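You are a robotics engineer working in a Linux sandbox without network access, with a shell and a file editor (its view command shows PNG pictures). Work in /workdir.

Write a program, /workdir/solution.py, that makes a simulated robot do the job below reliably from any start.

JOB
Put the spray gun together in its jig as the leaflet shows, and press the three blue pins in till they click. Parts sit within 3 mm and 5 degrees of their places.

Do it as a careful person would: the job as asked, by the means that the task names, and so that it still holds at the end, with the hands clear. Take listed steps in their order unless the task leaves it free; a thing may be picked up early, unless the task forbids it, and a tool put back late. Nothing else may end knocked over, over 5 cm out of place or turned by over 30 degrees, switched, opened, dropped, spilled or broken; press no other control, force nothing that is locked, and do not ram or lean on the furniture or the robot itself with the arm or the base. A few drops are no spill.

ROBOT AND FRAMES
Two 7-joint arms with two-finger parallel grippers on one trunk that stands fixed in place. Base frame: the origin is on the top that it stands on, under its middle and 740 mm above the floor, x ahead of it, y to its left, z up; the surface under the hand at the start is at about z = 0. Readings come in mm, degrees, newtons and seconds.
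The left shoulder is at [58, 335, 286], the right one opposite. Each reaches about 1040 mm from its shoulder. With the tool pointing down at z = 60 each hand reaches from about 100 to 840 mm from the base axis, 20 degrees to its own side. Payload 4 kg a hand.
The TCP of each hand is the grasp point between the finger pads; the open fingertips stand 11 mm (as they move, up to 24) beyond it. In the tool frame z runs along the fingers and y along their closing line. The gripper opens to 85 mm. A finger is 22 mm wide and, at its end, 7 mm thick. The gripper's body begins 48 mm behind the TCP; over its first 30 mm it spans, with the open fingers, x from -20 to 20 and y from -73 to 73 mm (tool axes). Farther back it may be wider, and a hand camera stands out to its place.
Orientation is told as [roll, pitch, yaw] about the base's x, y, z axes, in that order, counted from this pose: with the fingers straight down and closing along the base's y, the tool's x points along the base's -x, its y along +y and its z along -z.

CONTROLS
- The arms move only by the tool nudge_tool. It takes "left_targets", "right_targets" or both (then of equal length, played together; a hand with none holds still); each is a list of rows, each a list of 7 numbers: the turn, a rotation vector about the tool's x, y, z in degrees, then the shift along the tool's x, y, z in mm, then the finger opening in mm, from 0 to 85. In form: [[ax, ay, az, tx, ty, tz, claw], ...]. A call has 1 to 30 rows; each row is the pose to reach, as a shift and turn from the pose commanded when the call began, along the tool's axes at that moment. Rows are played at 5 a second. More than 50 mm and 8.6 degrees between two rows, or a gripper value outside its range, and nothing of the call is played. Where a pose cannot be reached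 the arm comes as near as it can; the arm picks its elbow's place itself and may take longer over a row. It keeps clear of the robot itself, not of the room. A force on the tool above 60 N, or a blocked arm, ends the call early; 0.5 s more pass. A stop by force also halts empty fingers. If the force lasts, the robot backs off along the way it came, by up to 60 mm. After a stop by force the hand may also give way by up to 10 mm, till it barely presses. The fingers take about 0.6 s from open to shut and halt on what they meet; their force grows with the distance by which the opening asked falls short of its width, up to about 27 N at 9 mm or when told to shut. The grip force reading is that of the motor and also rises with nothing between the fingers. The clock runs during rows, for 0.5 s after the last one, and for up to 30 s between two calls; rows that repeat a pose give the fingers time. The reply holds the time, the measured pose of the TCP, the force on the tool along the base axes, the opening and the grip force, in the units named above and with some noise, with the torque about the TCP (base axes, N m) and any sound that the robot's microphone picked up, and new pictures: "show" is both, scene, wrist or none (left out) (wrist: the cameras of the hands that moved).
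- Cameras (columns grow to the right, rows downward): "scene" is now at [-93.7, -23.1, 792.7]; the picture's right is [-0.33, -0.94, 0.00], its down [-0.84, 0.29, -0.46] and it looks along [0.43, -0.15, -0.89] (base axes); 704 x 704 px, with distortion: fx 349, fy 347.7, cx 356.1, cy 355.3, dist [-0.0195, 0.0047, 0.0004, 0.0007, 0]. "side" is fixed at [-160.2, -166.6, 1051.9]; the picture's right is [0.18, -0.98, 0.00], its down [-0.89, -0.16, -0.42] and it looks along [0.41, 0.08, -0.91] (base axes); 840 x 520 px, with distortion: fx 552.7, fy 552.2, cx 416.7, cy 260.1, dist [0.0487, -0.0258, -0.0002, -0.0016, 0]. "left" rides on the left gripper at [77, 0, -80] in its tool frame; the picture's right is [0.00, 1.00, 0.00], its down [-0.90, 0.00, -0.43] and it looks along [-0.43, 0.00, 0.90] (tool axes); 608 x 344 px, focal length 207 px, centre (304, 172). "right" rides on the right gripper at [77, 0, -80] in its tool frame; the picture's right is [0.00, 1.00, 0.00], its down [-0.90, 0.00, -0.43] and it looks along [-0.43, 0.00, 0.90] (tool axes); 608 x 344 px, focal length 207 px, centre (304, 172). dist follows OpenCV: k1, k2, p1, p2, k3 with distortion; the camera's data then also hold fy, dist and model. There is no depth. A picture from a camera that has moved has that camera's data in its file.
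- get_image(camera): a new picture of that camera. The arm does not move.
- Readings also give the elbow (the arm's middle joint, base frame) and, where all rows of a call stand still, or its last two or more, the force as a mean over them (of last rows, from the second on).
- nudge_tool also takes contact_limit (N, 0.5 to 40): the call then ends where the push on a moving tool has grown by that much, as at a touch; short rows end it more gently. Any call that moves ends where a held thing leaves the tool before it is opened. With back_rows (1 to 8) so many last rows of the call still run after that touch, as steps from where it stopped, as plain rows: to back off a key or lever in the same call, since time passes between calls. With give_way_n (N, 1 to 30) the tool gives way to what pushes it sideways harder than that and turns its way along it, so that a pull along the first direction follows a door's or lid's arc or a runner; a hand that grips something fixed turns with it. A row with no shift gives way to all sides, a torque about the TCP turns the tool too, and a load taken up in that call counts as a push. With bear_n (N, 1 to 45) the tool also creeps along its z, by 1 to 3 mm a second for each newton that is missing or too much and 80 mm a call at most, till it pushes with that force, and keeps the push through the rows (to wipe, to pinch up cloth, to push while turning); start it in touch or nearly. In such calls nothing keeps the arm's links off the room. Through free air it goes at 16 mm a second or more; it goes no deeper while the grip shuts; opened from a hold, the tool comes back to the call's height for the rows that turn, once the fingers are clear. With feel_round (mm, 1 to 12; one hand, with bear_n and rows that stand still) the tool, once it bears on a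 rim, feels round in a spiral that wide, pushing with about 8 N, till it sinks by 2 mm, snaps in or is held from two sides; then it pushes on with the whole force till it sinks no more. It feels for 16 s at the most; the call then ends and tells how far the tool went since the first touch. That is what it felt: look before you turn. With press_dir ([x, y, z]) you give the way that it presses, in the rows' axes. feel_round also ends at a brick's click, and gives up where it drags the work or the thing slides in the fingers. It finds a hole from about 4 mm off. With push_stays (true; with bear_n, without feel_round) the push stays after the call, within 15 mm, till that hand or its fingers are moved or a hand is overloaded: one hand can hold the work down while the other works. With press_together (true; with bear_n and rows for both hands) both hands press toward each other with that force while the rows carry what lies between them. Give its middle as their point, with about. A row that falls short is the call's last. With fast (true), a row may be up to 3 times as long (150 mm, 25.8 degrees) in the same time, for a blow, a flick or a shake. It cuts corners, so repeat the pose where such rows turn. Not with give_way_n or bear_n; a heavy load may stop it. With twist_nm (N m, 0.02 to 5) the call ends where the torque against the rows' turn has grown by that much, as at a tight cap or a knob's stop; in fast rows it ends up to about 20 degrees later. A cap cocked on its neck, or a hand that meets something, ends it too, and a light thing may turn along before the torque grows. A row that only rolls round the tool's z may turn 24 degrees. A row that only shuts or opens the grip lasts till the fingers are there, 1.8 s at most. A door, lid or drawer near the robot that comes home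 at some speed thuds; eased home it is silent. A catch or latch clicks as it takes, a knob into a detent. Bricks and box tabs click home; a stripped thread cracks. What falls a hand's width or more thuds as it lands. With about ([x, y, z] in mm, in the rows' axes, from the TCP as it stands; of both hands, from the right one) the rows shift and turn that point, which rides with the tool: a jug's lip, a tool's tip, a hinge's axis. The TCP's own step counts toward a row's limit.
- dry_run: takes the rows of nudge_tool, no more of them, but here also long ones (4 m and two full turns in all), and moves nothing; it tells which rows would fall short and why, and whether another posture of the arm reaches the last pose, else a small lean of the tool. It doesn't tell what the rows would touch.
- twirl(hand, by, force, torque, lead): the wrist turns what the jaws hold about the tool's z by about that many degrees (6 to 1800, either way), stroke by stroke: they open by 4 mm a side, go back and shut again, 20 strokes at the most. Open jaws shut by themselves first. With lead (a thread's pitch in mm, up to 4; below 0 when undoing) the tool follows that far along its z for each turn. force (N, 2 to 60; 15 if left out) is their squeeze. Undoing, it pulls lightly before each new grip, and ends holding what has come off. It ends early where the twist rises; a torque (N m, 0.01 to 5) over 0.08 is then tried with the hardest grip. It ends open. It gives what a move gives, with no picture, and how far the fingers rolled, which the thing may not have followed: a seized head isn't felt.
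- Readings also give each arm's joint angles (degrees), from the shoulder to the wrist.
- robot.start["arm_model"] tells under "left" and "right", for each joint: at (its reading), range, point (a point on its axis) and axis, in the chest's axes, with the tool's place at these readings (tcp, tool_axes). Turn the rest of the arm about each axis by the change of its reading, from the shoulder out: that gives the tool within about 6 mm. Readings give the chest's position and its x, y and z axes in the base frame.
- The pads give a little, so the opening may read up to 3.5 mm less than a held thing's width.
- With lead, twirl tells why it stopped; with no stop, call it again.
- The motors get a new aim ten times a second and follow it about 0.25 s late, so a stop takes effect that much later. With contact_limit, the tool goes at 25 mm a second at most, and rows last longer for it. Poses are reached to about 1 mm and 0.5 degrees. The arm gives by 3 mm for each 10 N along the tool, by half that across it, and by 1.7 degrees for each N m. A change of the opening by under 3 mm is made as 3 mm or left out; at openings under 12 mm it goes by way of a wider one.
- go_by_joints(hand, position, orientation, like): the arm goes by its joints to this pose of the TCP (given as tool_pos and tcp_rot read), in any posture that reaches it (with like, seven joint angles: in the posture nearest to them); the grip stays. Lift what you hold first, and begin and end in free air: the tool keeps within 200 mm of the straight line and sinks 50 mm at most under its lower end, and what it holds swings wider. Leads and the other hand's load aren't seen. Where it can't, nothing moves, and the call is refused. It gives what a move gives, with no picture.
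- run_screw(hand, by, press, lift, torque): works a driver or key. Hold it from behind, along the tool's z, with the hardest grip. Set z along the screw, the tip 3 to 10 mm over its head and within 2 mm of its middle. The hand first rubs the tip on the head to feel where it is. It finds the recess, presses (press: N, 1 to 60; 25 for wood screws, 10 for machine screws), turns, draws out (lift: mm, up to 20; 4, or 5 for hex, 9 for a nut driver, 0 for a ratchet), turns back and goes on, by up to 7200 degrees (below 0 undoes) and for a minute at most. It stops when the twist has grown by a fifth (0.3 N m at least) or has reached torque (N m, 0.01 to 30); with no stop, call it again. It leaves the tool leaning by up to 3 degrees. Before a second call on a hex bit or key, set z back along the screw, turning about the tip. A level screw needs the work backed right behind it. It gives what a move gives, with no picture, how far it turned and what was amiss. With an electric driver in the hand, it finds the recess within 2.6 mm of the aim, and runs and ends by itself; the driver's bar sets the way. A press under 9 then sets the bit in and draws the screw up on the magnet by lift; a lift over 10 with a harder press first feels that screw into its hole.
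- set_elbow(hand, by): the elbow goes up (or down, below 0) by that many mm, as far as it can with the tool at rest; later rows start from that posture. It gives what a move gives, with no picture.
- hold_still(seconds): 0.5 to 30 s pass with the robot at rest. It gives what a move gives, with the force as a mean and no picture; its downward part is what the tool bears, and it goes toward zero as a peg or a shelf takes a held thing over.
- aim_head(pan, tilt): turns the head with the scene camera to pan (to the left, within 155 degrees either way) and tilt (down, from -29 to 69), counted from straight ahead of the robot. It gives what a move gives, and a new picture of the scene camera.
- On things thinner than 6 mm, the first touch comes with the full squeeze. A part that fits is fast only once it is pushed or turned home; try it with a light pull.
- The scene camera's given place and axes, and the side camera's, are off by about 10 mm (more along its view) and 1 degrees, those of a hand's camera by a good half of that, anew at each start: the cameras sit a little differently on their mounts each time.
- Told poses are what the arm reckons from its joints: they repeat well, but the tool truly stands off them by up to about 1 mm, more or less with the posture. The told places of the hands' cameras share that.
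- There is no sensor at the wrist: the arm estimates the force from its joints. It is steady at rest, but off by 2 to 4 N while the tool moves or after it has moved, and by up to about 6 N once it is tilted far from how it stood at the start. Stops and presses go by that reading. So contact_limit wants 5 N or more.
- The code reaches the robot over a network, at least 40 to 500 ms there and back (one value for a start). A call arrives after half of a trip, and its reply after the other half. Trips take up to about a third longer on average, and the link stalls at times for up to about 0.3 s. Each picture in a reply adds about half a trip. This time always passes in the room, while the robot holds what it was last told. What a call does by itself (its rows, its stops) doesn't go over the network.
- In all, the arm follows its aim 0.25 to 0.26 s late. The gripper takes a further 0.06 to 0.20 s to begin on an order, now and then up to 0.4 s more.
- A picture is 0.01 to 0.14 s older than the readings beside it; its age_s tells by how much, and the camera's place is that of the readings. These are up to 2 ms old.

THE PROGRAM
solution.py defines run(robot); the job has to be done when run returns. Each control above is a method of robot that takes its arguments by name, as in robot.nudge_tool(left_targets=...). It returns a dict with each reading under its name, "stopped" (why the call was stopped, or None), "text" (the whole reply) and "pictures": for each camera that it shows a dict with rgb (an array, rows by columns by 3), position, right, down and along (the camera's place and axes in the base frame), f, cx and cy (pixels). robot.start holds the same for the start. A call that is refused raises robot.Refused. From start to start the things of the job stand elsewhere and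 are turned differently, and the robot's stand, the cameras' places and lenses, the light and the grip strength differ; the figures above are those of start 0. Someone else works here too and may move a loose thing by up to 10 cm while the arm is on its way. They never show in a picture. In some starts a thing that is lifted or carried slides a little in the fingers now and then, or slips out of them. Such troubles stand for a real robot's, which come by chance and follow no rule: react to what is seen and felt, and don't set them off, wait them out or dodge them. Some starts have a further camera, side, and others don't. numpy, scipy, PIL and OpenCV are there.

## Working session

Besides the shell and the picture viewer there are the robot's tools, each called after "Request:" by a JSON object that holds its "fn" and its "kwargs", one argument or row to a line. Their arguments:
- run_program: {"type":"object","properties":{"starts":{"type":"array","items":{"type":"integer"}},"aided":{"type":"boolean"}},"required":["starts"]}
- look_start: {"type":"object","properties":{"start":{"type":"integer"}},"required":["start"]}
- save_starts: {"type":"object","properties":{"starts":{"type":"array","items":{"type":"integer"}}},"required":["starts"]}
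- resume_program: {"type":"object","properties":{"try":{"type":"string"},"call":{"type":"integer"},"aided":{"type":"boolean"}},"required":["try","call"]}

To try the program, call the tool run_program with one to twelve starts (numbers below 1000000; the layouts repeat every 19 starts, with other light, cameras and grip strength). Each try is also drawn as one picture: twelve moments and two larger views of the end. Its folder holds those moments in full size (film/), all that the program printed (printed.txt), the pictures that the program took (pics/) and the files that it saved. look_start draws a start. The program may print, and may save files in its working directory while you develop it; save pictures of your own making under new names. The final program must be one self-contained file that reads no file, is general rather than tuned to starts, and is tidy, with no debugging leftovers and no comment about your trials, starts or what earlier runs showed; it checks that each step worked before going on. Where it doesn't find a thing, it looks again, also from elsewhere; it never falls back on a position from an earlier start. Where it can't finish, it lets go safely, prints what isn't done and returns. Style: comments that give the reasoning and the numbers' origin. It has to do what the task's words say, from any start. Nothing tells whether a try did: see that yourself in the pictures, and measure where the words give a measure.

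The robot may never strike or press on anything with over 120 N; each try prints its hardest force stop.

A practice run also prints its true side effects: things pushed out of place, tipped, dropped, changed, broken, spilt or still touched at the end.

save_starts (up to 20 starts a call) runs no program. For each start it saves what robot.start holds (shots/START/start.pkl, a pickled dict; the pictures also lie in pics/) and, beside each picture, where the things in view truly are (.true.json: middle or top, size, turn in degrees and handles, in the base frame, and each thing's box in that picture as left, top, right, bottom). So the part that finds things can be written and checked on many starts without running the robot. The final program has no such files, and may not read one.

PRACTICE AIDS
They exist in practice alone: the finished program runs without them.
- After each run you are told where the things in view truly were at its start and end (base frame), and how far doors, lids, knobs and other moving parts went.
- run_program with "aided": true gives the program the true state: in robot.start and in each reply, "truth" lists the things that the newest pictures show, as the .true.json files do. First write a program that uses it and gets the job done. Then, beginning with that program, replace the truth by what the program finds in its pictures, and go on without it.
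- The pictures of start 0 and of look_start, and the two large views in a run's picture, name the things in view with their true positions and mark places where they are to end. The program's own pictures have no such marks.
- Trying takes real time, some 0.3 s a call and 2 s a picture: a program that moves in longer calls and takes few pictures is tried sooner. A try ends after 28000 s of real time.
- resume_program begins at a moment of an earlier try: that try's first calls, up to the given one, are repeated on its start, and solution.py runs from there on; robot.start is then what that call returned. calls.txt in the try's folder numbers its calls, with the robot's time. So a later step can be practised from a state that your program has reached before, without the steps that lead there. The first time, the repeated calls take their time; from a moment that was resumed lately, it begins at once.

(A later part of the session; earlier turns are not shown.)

```bash
cd /workdir && ls -la . src dev runs && cat src/a_head.py src/b_vision.py
```

```text
.:
total 88
drwxr-xr-x  9 agent agent  4096 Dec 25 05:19 .
drwxr-xr-x 22 root  root   4096 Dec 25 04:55 ..
drwxr-xr-x  2 agent agent  4096 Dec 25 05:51 dev
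drwxr-xr-x  2 agent agent  4096 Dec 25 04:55 pics
drwxr-xr-x  7 agent agent  4096 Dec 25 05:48 runs
drwxr-xr-x 21 agent agent  4096 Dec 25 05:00 shots
-rw-r--r--  1 agent agent 53220 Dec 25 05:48 solution.py
drwxr-xr-x  2 agent agent  4096 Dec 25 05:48 src
drwxr-xr-x  3 agent agent  4096 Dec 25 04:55 start0
drwxr-xr-x  2 agent agent  4096 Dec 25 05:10 tmp

dev:
total 68
drwxr-xr-x 2 agent agent 4096 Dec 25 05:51 .
drwxr-xr-x 9 agent agent 4096 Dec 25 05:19 ..
-rw-r--r-- 1 agent agent 2189 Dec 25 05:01 base0.py
-rw-r--r-- 1 agent agent  234 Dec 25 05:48 build.py
-rw-r--r-- 1 agent agent 4022 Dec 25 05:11 bundle.py
-rw-r--r-- 1 agent agent 2028 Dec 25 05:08 cal0.py
-rw-r--r-- 1 agent agent 1647 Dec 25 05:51 env.py
-rw-r--r-- 1 agent agent 3515 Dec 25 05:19 fit2.py
-rw-r--r-- 1 agent agent 4084 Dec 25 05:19 fitparts.py
-rw-r--r-- 1 agent agent 2542 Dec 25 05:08 geo.py
-rw-r--r-- 1 agent agent 2149 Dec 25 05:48 hooks.py
-rw-r--r-- 1 agent agent 2164 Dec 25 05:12 kin0.py
-rw-r--r-- 1 agent agent 1553 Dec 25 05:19 shapes0.py
-rw-r--r-- 1 agent agent 1143 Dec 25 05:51 show.py
-rw-r--r-- 1 agent agent 1097 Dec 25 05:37 t_search.py
-rw-r--r-- 1 agent agent  717 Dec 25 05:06 vw.py
-rw-r--r-- 1 agent agent  725 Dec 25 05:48 x1.py

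runs:
total 28
drwxr-xr-x 7 agent agent 4096 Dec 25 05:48 .
drwxr-xr-x 9 agent agent 4096 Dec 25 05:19 ..
drwxr-xr-x 4 agent agent 4096 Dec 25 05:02 002_start0
drwxr-xr-x 4 agent agent 4096 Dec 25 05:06 003_start0
drwxr-xr-x 4 agent agent 4096 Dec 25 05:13 004_start0
drwxr-xr-x 4 agent agent 4096 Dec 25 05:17 005_start0
drwxr-xr-x 4 agent agent 4096 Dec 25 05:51 006_start0

src:
total 76
drwxr-xr-x 2 agent agent  4096 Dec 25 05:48 .
drwxr-xr-x 9 agent agent  4096 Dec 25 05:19 ..
-rw-r--r-- 1 agent agent  1685 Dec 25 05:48 a_head.py
-rw-r--r-- 1 agent agent 12495 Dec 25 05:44 b_vision.py
-rw-r--r-- 1 agent agent  4616 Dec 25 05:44 c_parts.py
-rw-r--r-- 1 agent agent  6060 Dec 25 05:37 d_body.py
-rw-r--r-- 1 agent agent  4550 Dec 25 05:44 e_room.py
-rw-r--r-- 1 agent agent  9191 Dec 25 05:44 f_arm.py
-rw-r--r-- 1 agent agent  3652 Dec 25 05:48 g_grips.py
-rw-r--r-- 1 agent agent  8097 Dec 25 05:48 h_station.py
import collections
import functools
import itertools

import cv2
import numpy as np
from scipy import ndimage
from scipy.spatial.transform import Rotation

# ----------------------------------------------------------------------------
# Frames.  A pose is a 4 x 4 matrix; lengths are mm and angles degrees.
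# ----------------------------------------------------------------------------

UP = np.array([0.0, 0.0, 1.0])
DOWN = np.diag([-1.0, 1.0, -1.0, 1.0])  # the tool at roll, pitch, yaw = 0


def frame(shift=(0, 0, 0), turn=(0, 0, 0)):
    """The pose with this shift and this rotation vector."""
    pose = np.eye(4)
    pose[:3, :3] = cv2.Rodrigues(np.radians(np.array(turn, float)))[0]
    pose[:3, 3] = shift
    return pose


def flat(x, y, yaw=0.0, z=0.0):
    """A level pose."""
    return frame((x, y, z), (0, 0, yaw))


def inverse(pose):
    back = np.eye(4)
    back[:3, :3] = pose[:3, :3].T
    back[:3, 3] = -pose[:3, :3].T @ pose[:3, 3]
    return back


def carry(pose, points):
    """Points of the pose's frame, in the outer frame."""
    return np.asarray(points, float) @ pose[:3, :3].T + pose[:3, 3]


def shifted(pose, by):
    """The pose moved along the outer frame's axes."""
    return frame(by) @ pose


def turn_of(pose):
    return Rotation.from_matrix(pose[:3, :3]).as_rotvec(degrees=True)


def yaw_of(pose):
    return float(np.degrees(np.arctan2(pose[1, 0], pose[0, 0])))


def apart(a, b):
    """The distance and the angle between two poses."""
    step = inverse(a) @ b
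    return float(np.linalg.norm(step[:3, 3])), float(np.linalg.norm(turn_of(step)))


def unit(v):
    return v / np.maximum(np.linalg.norm(v, axis=-1, keepdims=True), 1e-9)


# ----------------------------------------------------------------------------
# Pictures, and the fit of a known shape to the edges in them.
# ----------------------------------------------------------------------------

BENCH_RGB = np.array([100.0, 120.0, 100.0])


class Camera:
    """A pinhole with OpenCV's distortion; size is the picture's (columns, rows)."""

    def __init__(self, pose, f, centre, size, dist=None):
        self.pose, self.f, self.centre, self.size, self.dist = pose, f, centre, size, dist
        self.eye = pose[:3, 3]

    def depth(self, points):
        return (points - self.eye) @ self.pose[:3, 2]

    def project(self, points):
        local = (points - self.eye) @ self.pose[:3, :3]
        p = local[..., :2] / np.maximum(local[..., 2:], 1.0)
        if self.dist is not None:
            k1, k2, p1, p2, k3 = self.dist
            p = np.clip(p, -1.6, 1.6)  # outside the picture the polynomial folds back
            x, y = p[..., 0], p[..., 1]
            r2 = x * x + y * y
            k = 1 + r2 * (k1 + r2 * (k2 + r2 * k3))
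            p = np.stack([x * k + 2 * p1 * x * y + p2 * (r2 + 2 * x * x),
                          y * k + 2 * p2 * x * y + p1 * (r2 + 2 * y * y)], -1)
        return np.clip(p * self.f + self.centre, -2e4, 2e4)

    def on_plane(self, pixels, z):
        """Where these pixels' rays meet the level z; far away for rays that miss it."""
        p = (np.asarray(pixels, float) - self.centre) / self.f
        if self.dist is not None:
            p = cv2.undistortPoints(p.reshape(-1, 1, 2), np.eye(3),
                                    np.array(self.dist)).reshape(p.shape)
        rays = p @ self.pose[:3, :2].T + self.pose[:3, 2]
        return self.eye + rays * (z - self.eye[2]) / np.minimum(rays[..., 2:], -1e-3)

    def inside(self, pixels, margin=3):
        return ((pixels > margin) & (pixels < self.size - 1 - margin)).all(-1)

    def mask(self, shape, pose):
        """The pixels that the shape covers."""
        covered = np.zeros(self.size[::-1], np.uint8)
        for piece in shape.pieces:
            corners = carry(pose, piece)
            if self.depth(corners).max() > 0:
                corners = np.int32(np.round(self.project(corners) * 16))
                cv2.fillConvexPoly(covered, cv2.convexHull(corners), 1, shift=4)
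        for rings in shape.faces:
            rings = [np.int32(np.round(self.project(carry(pose, r)) * 16)) for r in rings]
            cv2.fillPoly(covered, rings, 1, shift=4)
        return covered


class View(Camera):
    """A picture with its camera.  mount corrects the told place, gains the colour cast."""

    def __init__(self, picture, mount=np.eye(4), gains=1.0):
        self.rgb = np.float32(picture["rgb"][..., :3] * gains)
        told = np.eye(4)
        axes = np.array([picture["right"], picture["down"], picture["along"]], float).T
        told[:3, :3] = Rotation.from_matrix(axes).as_matrix()
        told[:3, 3] = picture["position"]
        # The told centre counts from the picture's corner, OpenCV's from a pixel's middle.
        super().__init__(told @ mount, np.array([picture["f"], picture.get("fy") or picture["f"]]),
                         np.array([picture["cx"], picture["cy"]]) - 0.5,
                         np.array(self.rgb.shape[1::-1]), picture.get("dist"))
        self.hidden = np.zeros(self.rgb.shape[:2], np.uint8)  # where the robot is in the way

    def colours(self):
        """The classes of pixels.  Logs of ratios don't change in a shadow; 0 is the bench."""
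        rgb = cv2.GaussianBlur(self.rgb, (0, 0), 0.6)
        log = np.log(rgb + 6) - np.log(BENCH_RGB + 6)
        red, blue, light = log[..., 0] - log[..., 1], log[..., 2] - log[..., 1], rgb.mean(2)
        green = red + 0.3 * blue < 0.07  # daylight trades a little red for blue
        brass = (red < 0.5) & (blue < -0.35)
        return {name: np.float32(pixels) for name, pixels in {
            "bench": green & (abs(blue - red) < 0.28) & (red > -0.15) & (light > 20),
            "red": (red > 0.55) & (blue > -0.2),
            "blue": blue - red > 0.35,
            "yellow": brass,
            "metal": np.maximum(brass, 0.7 * ~green),  # brass, with steel as a weaker sign
            "wood": (red > 0.24) & (red < 0.5) & (blue > -0.38) & (blue < -0.05),
            "dark": ~green & (light < 95) & (abs(red - blue) < 0.22),
            "white": ~green & (light > 110) & (abs(red - blue) < 0.25),
        }.items()}

    def seen(self, points):
        """The pixels of these points, and which of them are in open view."""
        pixels = self.project(points)
        free = sample(self.hidden, pixels, cv2.INTER_NEAREST) == 0
        return pixels, free & self.inside(pixels) & (self.depth(points) > 0)


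def colour_gains(picture):
    """The factors that turn this camera's green of the bench into BENCH_RGB."""
    view = View(picture)
    ahead = box(np.arange(100, 600, 8), np.arange(-300, 300, 8), (0,))
    pixels, seen = view.seen(ahead)
    rgb = sample(cv2.blur(view.rgb, (5, 5)), pixels[seen]) + 3
    green = np.log(rgb[:, 1]) - np.log(rgb[:, ::2]).mean(1)
    return BENCH_RGB / (np.median(rgb[green >= min(0.12, np.quantile(green, 0.8))], 0) - 3)


def sample(image, pixels, how=cv2.INTER_LINEAR):
    """The image at an array of pixel places."""
    if not pixels.size:
        return np.zeros(pixels.shape[:-1] + image.shape[2:], image.dtype)
    grid = np.float32(pixels).reshape(len(pixels), -1, 2)
    values = cv2.remap(image, grid, None, how, borderMode=cv2.BORDER_REPLICATE)
    return values.reshape(pixels.shape[:-1] + image.shape[2:])


def outline(view, shape, pose, spacing=2.5):
    """Points of the shape on its silhouette, with the outward normals in the picture."""
    points, normals = [], []
    for piece in shape.pieces:
        pixels = view.project(carry(pose, piece))
        hull = cv2.convexHull(np.float32(pixels), returnPoints=False).ravel()
        after = np.roll(hull, -1)
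        sides = pixels[after] - pixels[hull]
        lengths = np.linalg.norm(sides, axis=1)
        ends = np.cumsum(lengths)
        along = np.arange(spacing / 2, min(ends[-1], 3000), spacing)
        k = np.searchsorted(ends, along)
        share = (1 - (ends[k] - along) / lengths[k])[:, None]
        points.append(piece[hull[k]] * (1 - share) + piece[after[k]] * share)
        normals.append(unit(sides[k])[:, ::-1] * [1, -1])
    points, normals = np.vstack(points), np.vstack(normals)
    pixels = view.project(carry(pose, points))
    # What counts is an edge with the shape on one side only, for 3 px each way.
    own = view.mask(shape, pose)
    keep = view.inside(pixels)
    for step, wanted in ((1.6, 0), (3.0, 0), (-1.2, 1)):
        keep &= sample(own, pixels + step * normals, cv2.INTER_NEAREST) == wanted
    return points[keep], normals[keep]


def find_edges(view, tint, pixels, normals, reach):
    """The strongest step along each normal, to a tenth of a pixel, and its height.

    The step is a fall of rgb @ tint going outward, or with no tint any change of colour.
    """
    steps = np.arange(-reach - 1.5, reach + 1.6, 0.5)
    line = pixels[:, None] + steps[:, None] * normals[:, None]
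    beside = (normals[:, ::-1] * [1, -1])[:, None]
    rgb = sum(sample(view.rgb, line + k * beside, cv2.INTER_CUBIC) for k in (-1, 0, 1)) / 3
    fall = (rgb[:, :-4] + rgb[:, 1:-3] - rgb[:, 3:-1] - rgb[:, 4:]) / 2
    fall = np.linalg.norm(fall, axis=2) if tint is None else fall @ tint
    best = np.argmax(fall[:, 1:-1], axis=1) + 1
    a, b, c = (fall[np.arange(len(best)), best + k] for k in (-1, 0, 1))
    vertex = np.clip(0.5 * (a - c) / np.minimum(a - 2 * b + c, -1e-6), -1, 1)
    offset = steps[2:-2][best] + 0.5 * vertex
    return pixels + offset[:, None] * normals, np.where((b >= a) & (b >= c), b, 0)


def fit(targets, sigma, reaches=(6, 4, 2.5, 2, 2)):
    """Least-squares fit of shapes to the edges of their pictures.

    A target is (view, shape, place, hidden): place(x) is the shape's pose for the
    unknowns x, which start at zero and stray by about sigma; hidden masks pixels
    that must not be used.  Returns x and, for each target, the number of silhouette
    points in sight and the share of them that lie within a pixel of an edge.
    """
    sigma = np.array(sigma, float)
    x = np.zeros(len(sigma))
    for reach in reaches:
        matches = []
        for view, shape, place, hidden in targets:
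            pose = place(x)
            points, normals = outline(view, shape, pose)
            pixels = view.project(carry(pose, points))
            free = sample(hidden, pixels, cv2.INTER_NEAREST) == 0
            points, normals, pixels = points[free], normals[free], pixels[free]
            edges, height = find_edges(view, shape.tint, pixels, normals, reach)
            good = height > shape.least_step
            matches.append((points[good], normals[good], edges[good], len(points)))

        def misses(x):
            return [((view.project(carry(place(x), points)) - edges) * normals).sum(1)
                    for (view, _, place, _), (points, normals, edges, _) in zip(targets, matches)]

        now = np.concatenate(misses(x))
        slope = np.stack([(np.concatenate(misses(x + 0.01 * e)) - now) / 0.01
                          for e in np.eye(len(x))], 1)
        step = np.zeros(len(x))
        for scale in reach * np.array([1, 0.5, 0.3, 0.2, 0.2]):
            # Neighbouring points share their errors, so each counts as 0.6 px unsure.
            weight = 1 / (1 + ((now + slope @ step) / scale) ** 2) ** 2 / 0.6 ** 2
            normal = slope.T @ (slope * weight[:, None]) + np.diag(sigma ** -2)
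            step = -np.linalg.solve(normal, slope.T @ (weight * now) + x / sigma ** 2)
        x = x + step
    counts = [match[3] for match in matches]
    shares = [float((np.abs(m) < 1).sum() / max(n, 1)) for m, n in zip(misses(x), counts)]
    return x, counts, shares




def search(view, shape, rest, backdrop="bench", near=None, radius=0):
    """Where the shape may lie as in the pose rest, by its colour: (score, pose), best first.

    Round each blob of the colour, the picture is redrawn as if the camera looked straight
    down, so that the shape's image only shifts as it moves, and matched in every heading.
    The score is the share of the image that has the colour, times the share of a narrow
    ring round it that is backdrop.  What is out of sight counts as 0.35.
    """
    corners = carry(rest, shape.corners)
    middle = (corners.min(0) + corners.max(0)) / 2
    extent = np.linalg.norm((corners - middle)[:, :2], axis=1).max()
    colour = view.colours[shape.colour] * (1 - view.hidden)
    _, _, stats, centres = cv2.connectedComponentsWithStats(np.uint8(colour))
    finds = []
    for area, spot in zip(stats[1:, 4], view.on_plane(centres[1:], middle[2])):
        height, far = view.eye[2] - spot[2], np.linalg.norm(spot - view.eye)
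        area *= (view.depth(spot) / view.f[0]) ** 2 * view.depth(spot) / height
        if not 0.07 < area / shape.area < 6 or far > min(3 * height, 1400):
            continue
        if near is not None and np.linalg.norm(spot[:2] - near[:2]) > radius + extent:
            continue
        cell = (extent + 10 * far / height) / 30
        plan = Camera(frame(view.eye, (180, 0, 0)), height / cell,
                      65 - (spot - view.eye)[:2] * [1, -1] / cell, np.array([131, 131]))
        pixels, seen = view.seen(plan.on_plane(np.dstack(np.mgrid[:131, :131][::-1]), spot[2]))
        own, behind = (np.float32(np.where(seen, sample(image, pixels), 0.35))
                       for image in (colour, view.colours[backdrop]))
        if (behind[35:96, 35:96] > 0.5).mean() < 0.08:
            continue
        best = []
        for yaw in range(0, 360, 8):
            pose = flat(*spot[:2], yaw) @ frame(-middle * [1, 1, 0]) @ rest
            image = np.float32(plan.mask(shape, pose)[30:101, 30:101])
            inner, outer = (cv2.dilate(image, np.ones((k, k))) for k in (3, 7))
            ring = outer - inner
            score = (cv2.matchTemplate(own, image / image.sum(), cv2.TM_CCORR)
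                     * cv2.matchTemplate(behind, ring / ring.sum(), cv2.TM_CCORR))
            _, top, _, (column, row) = cv2.minMaxLoc(score)
            best.append((top, shifted(pose, ((column - 30) * cell, (30 - row) * cell, 0))))
        finds.append(max(best, key=lambda find: find[0]))
    return sorted(finds, key=lambda find: -find[0])
```

```bash
cd /workdir && cat src/c_parts.py src/d_body.py
```

```text
# ----------------------------------------------------------------------------
# The kit.  Sizes are measured from hand-camera pictures of the parts.  Each part's
# frame is parallel to the gun's when it is in place: the muzzle points along -x,
# the grip hangs along -y, z = 0 is the bench and the origin the jig's middle.
# ----------------------------------------------------------------------------


class Shape:
    """A union of convex pieces, each given by its corners, and of flat faces.

    colour names its class of pixels; rgb @ tint falls by least_step or more at its edge.
    """

    def __init__(self, pieces, colour=None, tint=None, least_step=8, faces=()):
        self.pieces, self.faces = pieces, faces
        self.colour, self.least_step = colour, least_step
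        self.tint = None if tint is None else np.float32(tint)
        self.corners = np.vstack(pieces)

    def area(self):
        """Seen from above, in square mm."""
        above = Camera(frame((0, 0, 1e4), (180, 0, 0)), 1e4, 250, np.array([500, 500]))
        return float(above.mask(self, np.eye(4)).sum())


def lift(xy, z):
    return np.c_[xy, np.full(len(xy), z)]


def circle(x, y, radius):
    angles = np.arange(20) * np.pi / 10
    return np.c_[x + radius * np.cos(angles), y + radius * np.sin(angles)]


def bar(a, b, radius, z0, z1):
    """An upright bar with round ends at a and b."""
    rim = np.vstack([circle(*a, radius), circle(*b, radius)])
    return np.vstack([lift(rim, z0), lift(rim, z1)])


def box(xs, ys, zs):
    return np.array([(x, y, z) for x in xs for y in ys for z in zs], float)


def rod(x, y, heading, profile):
    """A level turned piece from (x, y, 0) on; profile holds (distance, radius)."""
    rings = [np.c_[np.full(20, along), circle(0, 0, radius)] for along, radius in profile]
    return carry(flat(x, y, heading), np.vstack(rings))


def slab(polygons, profile, *look):
    """A plate with windows; profile holds (inset of the edge, z)."""
    def inset(corners, by):
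        normals = unit(np.roll(corners, -1, 0) - corners)[:, ::-1] * [-1, 1]
        mitre = normals + np.roll(normals, 1, 0)
        return corners + by * mitre / (mitre * normals).sum(1)[:, None]

    faces = [[lift(inset(p, by), z) for p in polygons] for by, z in profile]
    walls = [np.array([face[j][i] for face in faces for i in (k - 1, k)])
             for j, p in enumerate(polygons) for k in range(len(p))]
    return Shape(walls, *look, faces=faces)


OUTLINE = np.array([(-92.9, 89.0), (-92.5, 47.5), (-62.6, 45.1), (-51.9, 32.2), (-34.2, -67.1),
                    (-15.6, -91.5), (51.9, -91.5), (95.1, -82.3), (71.4, 30.4), (75.0, 75.1),
                    (59.0, 91.2)])
WINDOW = np.array([(-39.2, 28.3), (26.8, 28.3), (46.5, -67.6), (-22.2, -67.6)])
CATCH_POST, TRIGGER_POST = (35.2, -79.0), (1.2, 42.4)
PIN_HOLES = [(-72.9, 58.1), (63.2, 63.3), (79.1, -67.0)]
FLOOR, RIM, TOP = 10.0, 20.0, 34.0  # the shell's floor and rim; the tops of posts and cover

PLATE = Shape([box((-106.7, 106.7), (-102.7, 102.7), (0, 6))], "white", (1, 0, 0), 20)
SHELL = slab([OUTLINE, WINDOW], [(2.5, 6), (0, 8.5), (0, RIM)], "dark", (-1, -1, -1), 60)
COVER = slab([OUTLINE, WINDOW], [(0, 0), (0, 11.5), (2.5, 14)], "dark", (0.8, -2, 0.8), 10)
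LABEL = Shape([box((-50.7, 20.6), (64.7, 81.3), (14,))], "white", (1, 1, 1), 60)
CATCH = Shape([bar((0, 0), (0, 0), 7.1, 0, 19), bar((0, 0), (-4.6, 26), 4.5, 0.5, 18.5),
               bar((0, 0), (-17, 0), 4, 0.5, 18.5)], "yellow", (1, 0, -1), 20)
BLADE = [(0, 14), (0, 0), (-4, -37.5), (-2.2, -81.4), (2.7, -119.2)]
TRIGGER = Shape([bar((0, 0), (0, 0), 8.5, 0, 19)]
                + [bar(a, b, 6, 0, 19) for a, b in zip(BLADE, BLADE[1:])], "red", (1, -1, 0), 20)
# The valve's origin is the middle of its brass block, a pin's the top of its head.
TUBES = [(-137.9, 8.5, 180.0), (25.8, -164.35, -80.2)]
BRASS = Shape([box((-13.5, 13.5), (-14.7, 14.7), (-9.4, 9.4))]
              + [rod(*end, profile) for end in TUBES for profile in
                 ([(0, 8.4), (1, 9.35), (7.4, 9.35), (8.4, 8.4)],
                  [(8.4, 7.1), (18.4, 7.1), (19.4, 6.1)])], "yellow", (1, 0, -1), 20)
PIPES = Shape([rod(*end, [(-length, 6), (0, 6)]) for end, length in zip(TUBES, (125, 152))])
VALVE = Shape(BRASS.pieces + PIPES.pieces, "metal")
PIN = Shape([rod(0, 0, 0, [(0, 4.35), (1.4, 5.75), (9, 5.75)]),
             rod(0, 0, 0, [(5, 2.4), (25, 2.4), (26.8, 1.2)])], "blue", (-1, 0, 1), 15)
BLOCK = Shape([box((-54.75, 54.75), (-37.75, 37.75), (0, 20))], "wood", (1, -0.75, 0), 12)
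SPRING = Shape([rod(0, 0, 0, [(-12.5, 5.5), (12.5, 5.5)])])


# ----------------------------------------------------------------------------
# The robot's body: the gripper's shape, and the arm's kinematics.
# ----------------------------------------------------------------------------

LENS = frame((77, 0, -80), (0, -25.5, 0))  # the hand camera's place; it looks along this z
# Balls (x, y, z, radius) round the stand's foot, its bracket and its pole, which leans back.
STAND = np.array([(0, 0, 20, 45), (35, 0, 75, 34)]
                 + [(-0.25 * z, 0, 70 + z, 26) for z in range(0, 560, 25)], float)


def tip_beyond(opening):
    """How far the fingertips stand beyond the TCP: from 11 mm open to 24 mm shut."""
    return 24 - 13 * (max(opening, 0) / 85) ** 2.3


def fingers(opening):
    """The pads (22 x 7 x 37.5 mm) and the links behind them, in the tool frame."""
    half, tip = max(opening, 0) / 2, tip_beyond(opening)
    pieces = []
    for side in (1, -1):
        pieces.append(box((-11, 11), side * (half + np.array([0, 7])), (tip - 37.5, tip)))
        pieces.append(np.vstack([
            box((-14, 14), side * (half + np.array([0, 15])), (tip - 37.5,)),
            box((-20, 20), side * np.array([0, min(half + 52, 73)]), (-78,)),
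            box((-20, 20), side * np.array([half / 2, min(half + 45, 73)]), (-48,))]))
    return Shape(pieces)


@functools.lru_cache
def hand_points(opening):
    """Points on the skin of the fingers, the gripper's body and the camera, in the tool frame."""
    def cage(xs, ys, zs, step):
        axes = [np.linspace(a, b, int(abs(b - a) / step) + 2) for a, b in (xs, ys, zs)]
        return box(*axes)

    half, tip = opening / 2, tip_beyond(opening)
    points = [cage((45, 95), (-50, 50), (-110, -70), 22), cage((-32, 32), (-32, 32), (-85, -85), 22)]
    for side in (1, -1):
        points.append(cage((-11, 11), side * (half + np.array([0, 7])), (tip, tip), 4))
        points.append(cage((-11, 11), side * (half + np.array([0, 7])), (tip - 30, tip - 10), 12))
        points.append(cage((-14, 14), [side * (half + 15)] * 2, [tip - 37.5] * 2, 15))
        points.append(cage((-20, 20), (0, side * min(half + 48, 73)), (-78, -48), 31))
    return np.unique(np.vstack(points), axis=0)


def balls_shape(balls):
    """Rows of (x, y, z, radius) as a Shape."""
    rays = box(*[(-1, 0, 1)] * 3)
    return Shape([ball[:3] + ball[3] * unit(rays) for ball in balls])


class Chain:
    """An arm as a ball joint, an elbow and a ball joint; good to about 10 mm.

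    Its seven joints turn about z, y, z, y, z, y, z; the signs are those of arm_model's axes.
    """

    SIGNS = {"left": [-1, 1, 1, 1, 1, 1, 1], "right": [1, 1, -1, 1, -1, 1, -1]}
    SWIVELS = np.radians(np.arange(-80, 81, 10))  # of the elbow, from its highest place

    def __init__(self, start, side):
        model = start["arm_model"][side]
        points = np.array(model["point"] + [model["tcp"]]) + start["chest position"]
        self.shoulder = np.array([*points[0, :2], points[1, 2]])
        self.links = np.linalg.norm(np.diff(points[1::2], axis=0), axis=1)
        self.low, self.high = np.array(model["range"]).T
        self.signs = np.array(self.SIGNS[side])
        self.column = np.array([(*self.shoulder[:2], z, 52) for z in range(20, 300, 45)])

    def forward(self, joints):
        """For rows of joint angles: the tool's poses, and balls round the moving links."""
        angles = np.atleast_2d(joints) * self.signs
        upper = Rotation.from_euler("ZYZ", angles[:, :3], degrees=True)
        lower = upper * Rotation.from_euler("Y", angles[:, 3:4], degrees=True)
        hand = lower * Rotation.from_euler("ZYZ", angles[:, 4:] + [0, 0, 180], degrees=True)
        at, balls = np.tile(self.shoulder, (len(angles), 1)), []
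        # Balls stand so far along each link; the last 110 mm are the gripper's.
        for link, length, spots, radius in zip(
                (upper, lower, hand), self.links,
                (np.arange(0, 1, 0.125), np.arange(0, 1, 0.15), np.arange(0, 0.65, 0.16)),
                (52, 48, 42)):
            step = link.apply(UP) * length
            balls += [np.c_[at + share * step, np.full(len(at), radius)] for share in spots]
            at = at + step
        poses = np.tile(np.eye(4), (len(at), 1, 1))
        poses[:, :3, :3], poses[:, :3, 3] = hand.as_matrix(), at
        return poses, np.stack(balls, 1)

    def postures(self, pose):
        """The joint angles that give this pose, for each swivel; none if it is too far."""
        upper, lower, hand = self.links
        span = pose[:3, 3] - hand * pose[:3, 2] - self.shoulder
        length = np.linalg.norm(span)
        bend = (length ** 2 - upper ** 2 - lower ** 2) / (2 * upper * lower)
        if abs(bend) >= 1:
            return np.zeros((0, 7))
        along = span / length
        above = unit(UP - along * along[2])
        foot = (upper ** 2 - lower ** 2 + length ** 2) / (2 * length)
        elbows = foot * along + np.sqrt(upper ** 2 - foot ** 2) * (
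            np.outer(np.cos(self.SWIVELS), above)
            + np.outer(np.sin(self.SWIVELS), np.cross(along, above)))
        hinge = unit(np.cross(elbows, span))
        first, second = (np.stack([np.cross(hinge, z), hinge, z], 2)
                         for z in (unit(elbows), unit(span - elbows)))

        def euler(m):
            return [np.arctan2(m[:, 1, 2], m[:, 0, 2]), np.arccos(np.clip(m[:, 2, 2], -1, 1)),
                    np.arctan2(m[:, 2, 1], -m[:, 2, 0])]

        wrist = second.transpose(0, 2, 1) @ (pose[:3, :3] * [-1, -1, 1])
        angles = [*euler(first), np.full(len(elbows), np.arccos(bend)), *euler(wrist)]
        return np.degrees(angles).T * self.signs

    def body(self, joints):
        """Balls round the whole arm, with its gripper and camera."""
        (pose,), (balls,) = self.forward(joints)
        hand = np.array([(0, 35, -60, 45), (0, -35, -60, 45), (0, 35, -10, 35), (0, -35, -10, 35),
                         (65, 25, -95, 40), (65, -25, -95, 40)], float)
        return np.vstack([self.column, balls, np.c_[carry(pose, hand[:, :3]), hand[:, 3]]])
```

```bash
cd /workdir && cat src/e_room.py src/f_arm.py
```

```text
# ----------------------------------------------------------------------------
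# What is in the way: a map of the bench, and heights over it.
# ----------------------------------------------------------------------------

CELL = 2.0
CORNER = np.array([-220.0, -860.0])  # the map spans both arms' reach
GRID = box(np.arange(CORNER[0], 1100, CELL), np.arange(CORNER[1], 860, CELL), (0,))
GRID = GRID.reshape(660, 860, 3)


def cells(points, size=CELL):
    """The map's rows and columns under these points."""
    index = np.round((np.asarray(points)[..., :2] - CORNER) / size).astype(int)
    last = np.array(GRID.shape[:2]) * CELL // size - 1
    return tuple(np.moveaxis(np.clip(index, 0, last.astype(int)), -1, 0))


def footprint(shape, pose, margin):
    """The cells under the shape's convex hull, and within margin of it."""
    covered = np.zeros(GRID.shape[:2], np.uint8)
    hull = cv2.convexHull(np.int32(np.stack(cells(carry(pose, shape.corners))[::-1], 1)))
    cv2.fillConvexPoly(covered, hull, 1)
    cv2.polylines(covered, [hull], True, 1, 1 + int(2 * margin / CELL))
    return covered > 0


def distance_to(chosen):
    return CELL * cv2.distanceTransform(np.uint8(~chosen), cv2.DIST_L2, 5)


class Bench:
    """Which cells have been seen, and which of those were bare green when last seen."""

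    def __init__(self):
        self.seen = np.zeros(GRID.shape[:2], bool)
        self.bare = np.zeros(GRID.shape[:2], bool)

    def take_in(self, view, radius=np.inf, without=None):
        """Enter a picture, within radius of its camera; without masks a thing to leave out."""
        near = np.linalg.norm(GRID[..., :2] - view.eye[:2], axis=2) < radius
        bare = view.colours["bench"]
        if without is not None:
            bare = np.maximum(bare, cv2.dilate(without, np.ones((7, 7))))
        pixels, seen = view.seen(GRID)
        seen &= near
        bare = cv2.medianBlur(np.uint8(sample(bare, pixels) > 0.5), 3) > 0
        self.bare[seen] = bare[seen]
        self.seen |= seen

    def heights(self, jig, slabs):
        """The greatest likely height of each cell; slabs holds (shape, pose, height).

        What isn't green is taken to be 22 mm high at its edge, like the loose parts, and
        to rise from there as steeply as a leaflet on its stand does, to a little above
        the leaflet's 265 mm.  Cells never seen take after the nearest seen one.  A wall
        may stand where the bench ends behind the jig.
        """
        bare = self.bare.copy()
        for shape, pose, _ in slabs:
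            bare |= footprint(shape, pose, 24)
        inward = distance_to(bare)
        taken = distance_to(self.seen & ~bare) < inward
        heights = np.where(taken, np.minimum(22 + 2.1 * inward, 280), 0)
        for shape, pose, height in slabs:
            heights[footprint(shape, pose, 24) & self.seen & ~self.bare] = 22
            heights[footprint(shape, pose, 0)] = height
        across, behind, _ = np.moveaxis(carry(inverse(jig), GRID), -1, 0)
        heights[behind > np.quantile(behind[self.bare & (abs(across) < 700)], 0.995)] = 2000
        return np.float32(heights)


class Room:
    """Heights with the fixed parts of the robot, given as balls, standing on them."""

    def __init__(self, heights, balls):
        heights = heights.copy()
        for ball in balls[np.argsort(balls[:, 2] + balls[:, 3])]:
            if ball[2] + ball[3] > heights[cells(ball)]:
                row, column = map(int, cells(ball))
                cv2.circle(heights, (column, row), int(ball[3] / CELL), ball[2] + ball[3], -1)
        self.close = cv2.dilate(heights, np.ones((3, 3)))
        self.wide = cv2.dilate(heights, np.ones((13, 13)))
        self.wide[self.wide > 0] += 8
        # The lowest place for the middle of a link 55 mm in radius, on a 10 mm grid.
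        square = 55.0 ** 2 - ((10 * np.mgrid[-5:6, -5:6]) ** 2).sum(0)
        self.under_links = ndimage.grey_dilation(
            self.close[::5, ::5], footprint=square > 0, structure=np.sqrt(np.abs(square)))

    def rub(self, points):
        """About the number of points inside things, plus a little for those near them."""
        where = cells(points)
        inside, near = (np.clip(heights[where] - points[..., 2], 0, 6).sum(-1) / 6
                        for heights in (self.close, self.wide))
        return inside + 0.02 * near

    def headroom(self, balls):
        """How far the lowest of each row of balls is above what is under it."""
        return (balls[..., 2] - self.under_links[cells(balls, 10)]).min(-1)


# ----------------------------------------------------------------------------
# Moving an arm.
# ----------------------------------------------------------------------------


class Mishap(Exception):
    """A step didn't go as meant; it can be tried again."""


def tool_pose(place, yaw, lean=0.0):
    """The tool pointing down, its camera toward yaw; lean tips the fingers toward that side."""
    return flat(*place[:2], yaw + 180, place[2]) @ frame(turn=(0, lean, 0)) @ DOWN


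def heading_and_lean(pose):
    """The tool's turn, split into a turn about the upright and a tilt before it."""
    x, y, z, w = Rotation.from_matrix((pose @ DOWN)[:3, :3]).as_quat()
    heading = np.degrees(2 * np.arctan2(z, w))
    return heading, turn_of(flat(0, 0, -heading) @ pose @ DOWN)


class Arm:
    """One arm with its hand and camera."""

    def __init__(self, station, side):
        self.station, self.side = station, side
        self.chain = Chain(station.reply, side)
        self.opening = 85.0  # as last asked
        self.mount = None  # the camera's true place in its told one, once it is measured
        self.load = None  # (shape, pose in the tool frame) of what the hand holds

    def reading(self, name):
        return np.array(self.station.reply[f"{self.side}_{name}"], float)

    @property
    def pose(self):
        turn = Rotation.from_euler("xyz", self.reading("tcp_rot"), degrees=True)
        return frame(self.reading("tool_pos"), turn.as_rotvec(degrees=True)) @ DOWN

    @property
    def joints(self):
        return self.reading("joint angles")

    @property
    def gap(self):
        return float(self.reading("finger_gap"))

    def skin(self):
        """Points round the hand and its load, in the tool frame."""
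        points = hand_points(5 * round(self.gap / 5))
        if self.load:
            shape, held = self.load
            points = np.vstack([points, carry(held, shape.corners[::3])])
        return points

    def strain(self, joints, room):
        """A cost for each posture: near a joint's end, a singular point or an obstacle."""
        if not len(joints):
            return np.zeros(0)
        slack = np.minimum(joints - self.chain.low, self.chain.high - joints)
        slack[:, 3] = np.minimum(slack[:, 3] + 3, joints[:, 3] - 18)  # a straight elbow is weak
        balls = self.chain.forward(joints)[1]
        headroom = room.headroom(balls[:, 3:])  # the first three balls are the shoulder's own
        sunk = (self.chain.shoulder[2] + self.chain.links[0] - balls[:, 8, 2]) / 200
        cost = ((np.maximum(22 - slack, 0) / 9) ** 2).sum(1) + sunk ** 2
        cost += (np.maximum(18 - np.abs(joints[:, [1, 5]]), 0) / 12).sum(1) ** 2
        cost += np.maximum(25 - headroom, 0) / 12
        return np.where((slack.min(1) > 5) & (headroom > 0), cost, np.inf)

    def cost(self, pose, room, points):
        """How bad the best way is to stand in this pose; points are the hand's skin."""
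        rub = room.rub(carry(pose, points))
        if rub > 6:
            return np.inf
        return 3 * rub + self.strain(self.chain.postures(pose), room).min(initial=np.inf)

    def paths(self, goal):
        """Rows of poses from here to the goal: low before high, straight or round the shoulder."""
        start = self.pose
        (heading, lean), (last_heading, last_lean) = map(heading_and_lean, (start, goal))
        short = (last_heading - heading + 180) % 360 - 180
        a, b = (complex(*(pose[:2, 3] - self.chain.shoulder[:2])) for pose in (start, goal))
        for rise, bent, turn in itertools.product((0, 50, 130, 240), (0, 1),
                                                  (short, short - np.copysign(360, short))):
            count = max(abs(b - a) / 45, abs(turn) / 18, np.linalg.norm(last_lean - lean) / 15, 2)
            poses = [shifted(start, rise * UP * t) for t in np.arange(0, rise, 50) / max(rise, 1)]
            for t in np.linspace(0, 1, int(count) + 2):
                spot = a * (b / a) ** t if bent else a + (b - a) * t
                height = start[2, 3] + t * (goal[2, 3] - start[2, 3]) + rise
                poses.append(flat(*self.chain.shoulder[:2] + [spot.real, spot.imag],
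                                  heading + t * turn, height)
                             @ frame(turn=lean + t * (last_lean - lean)) @ DOWN)
            yield np.array(poses + [shifted(goal, z * UP) for z in np.arange(0, rise, 50)[::-1]])

    def thread(self, poses, room):
        """The cheapest unbroken row of postures through the poses (Viterbi), and its cost."""
        layers, choices, total = [self.joints[None]], [], np.zeros(1)
        for k, pose in enumerate(poses[1:], 2):
            postures = self.chain.postures(pose)
            if not len(postures):
                return None, np.inf
            jump = np.abs(postures[:, None] - layers[-1]).max(2)
            step = total + (jump / 40) ** 2 + np.where(jump > 60, 60, 0)
            weight = 2.0 if k == len(poses) else 0.15  # the hand works at the end
            total = step.min(1) + weight * self.strain(postures, room)
            layers.append(postures)
            choices.append(step.argmin(1))
        picks = [total.argmin()]
        for choice in choices[::-1]:
            picks.insert(0, choice[picks[0]])
        return [layer[k] for layer, k in zip(layers, picks)], total.min()

    def swing(self, first, last, start, room):
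        """The worst rub on the straight way between two postures; start is the true first pose."""
        shares = np.linspace(0, 1, 4 + int(np.abs(last - first).max() / 6))[:, None]
        poses, balls = self.chain.forward(first + shares * (last - first))
        poses[:, :3, 3] += (1 - shares) * (start[:3, 3] - poses[0, :3, 3])
        places = poses[:, :3, 3]
        ends = places[[0, -1], 2]
        # go_by_joints would make a detour of its own for a wide or a deep swing, and a
        # load is kept low so that it can't fall far.
        stray = np.linalg.norm(places - places[0] - shares * (places[-1] - places[0]), axis=1)
        if (stray.max() > 130 or places[:, 2].min() < ends.min() - 25
                or (self.load and places[:, 2].max() > ends.max() + 25)
                or room.headroom(balls[1:, 3:]).min() < -15):
            return np.inf
        return max(room.rub(carry(pose, self.skin())) for pose in poses[1:])

    def travel(self, goal):
        """Go through free air to the goal, in as few joint moves as keep clear of the room."""
        room, skin, routes = self.station.room(self), self.skin(), []
        for order, poses in enumerate(self.paths(goal)):
            rubs = np.array([room.rub(carry(pose, skin)) for pose in poses])
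            extra = rubs.max() - max(rubs[0], rubs[-1])
            postures, cost = self.thread(poses, room) if extra < 3 else (None, np.inf)
            if cost < np.inf:
                routes.append((cost + 40 * extra + 0.7 * order, poses, postures, rubs))
                if cost < 25 and extra < 0.05:
                    break
        if not routes:
            raise Mishap("the arm finds no free way")
        _, poses, postures, rubs = min(routes, key=lambda route: route[0])
        here = 0
        while here < len(poses) - 1:
            here = next((k for k in range(len(poses) - 1, here + 1, -1)
                         if self.swing(self.joints, postures[k], self.pose, room)
                         < rubs[here:k + 1].max() + 0.05), here + 1)
            turn = Rotation.from_matrix((poses[here] @ DOWN)[:3, :3])
            self.station.call("go_by_joints", hand=self.side, position=poses[here][:3, 3].tolist(),
                              orientation=turn.as_euler("xyz", degrees=True).tolist(),
                              like=postures[here].tolist())
            self.check(poses[here], 8)

    def check(self, goal, within):
        stopped = self.station.reply["stopped"]
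        if stopped or apart(self.pose, goal)[0] > within:
            raise Mishap(f"a move ended early: {stopped or 'out of reach'}")

    def nudge(self, goal, opening=None, stride=30, rest=1, **options):
        """Go straight to the goal, stride mm a row; tells whether something stopped the move.

        Rows count from the commanded pose.  Giving them as the way from the measured one
        takes out the arm's sag, so that it is the measured pose that reaches the goal.
        """
        if opening is not None:
            self.opening = float(np.clip(opening, 0, 85))
        step = inverse(self.pose) @ goal
        whole = np.r_[turn_of(step), step[:3, 3]]
        count = min(int(max(np.linalg.norm(whole[:3]) / 6,
                            np.linalg.norm(whole[3:]) / stride)) + 1, 30 - rest)
        rows = [[*(whole * min(k / count, 1)).tolist(), self.opening]
                for k in range(1, count + rest + 1)]
        return self.station.call("nudge_tool", **{self.side + "_targets": rows}, **options)["stopped"]

    def glide(self, goal, opening=None, stride=30):
        """A short straight move that should meet nothing."""
        self.nudge(goal, opening, stride)
        self.check(goal, 4)

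    def set_fingers(self, opening):
        self.nudge(self.pose, opening, rest=2)
```

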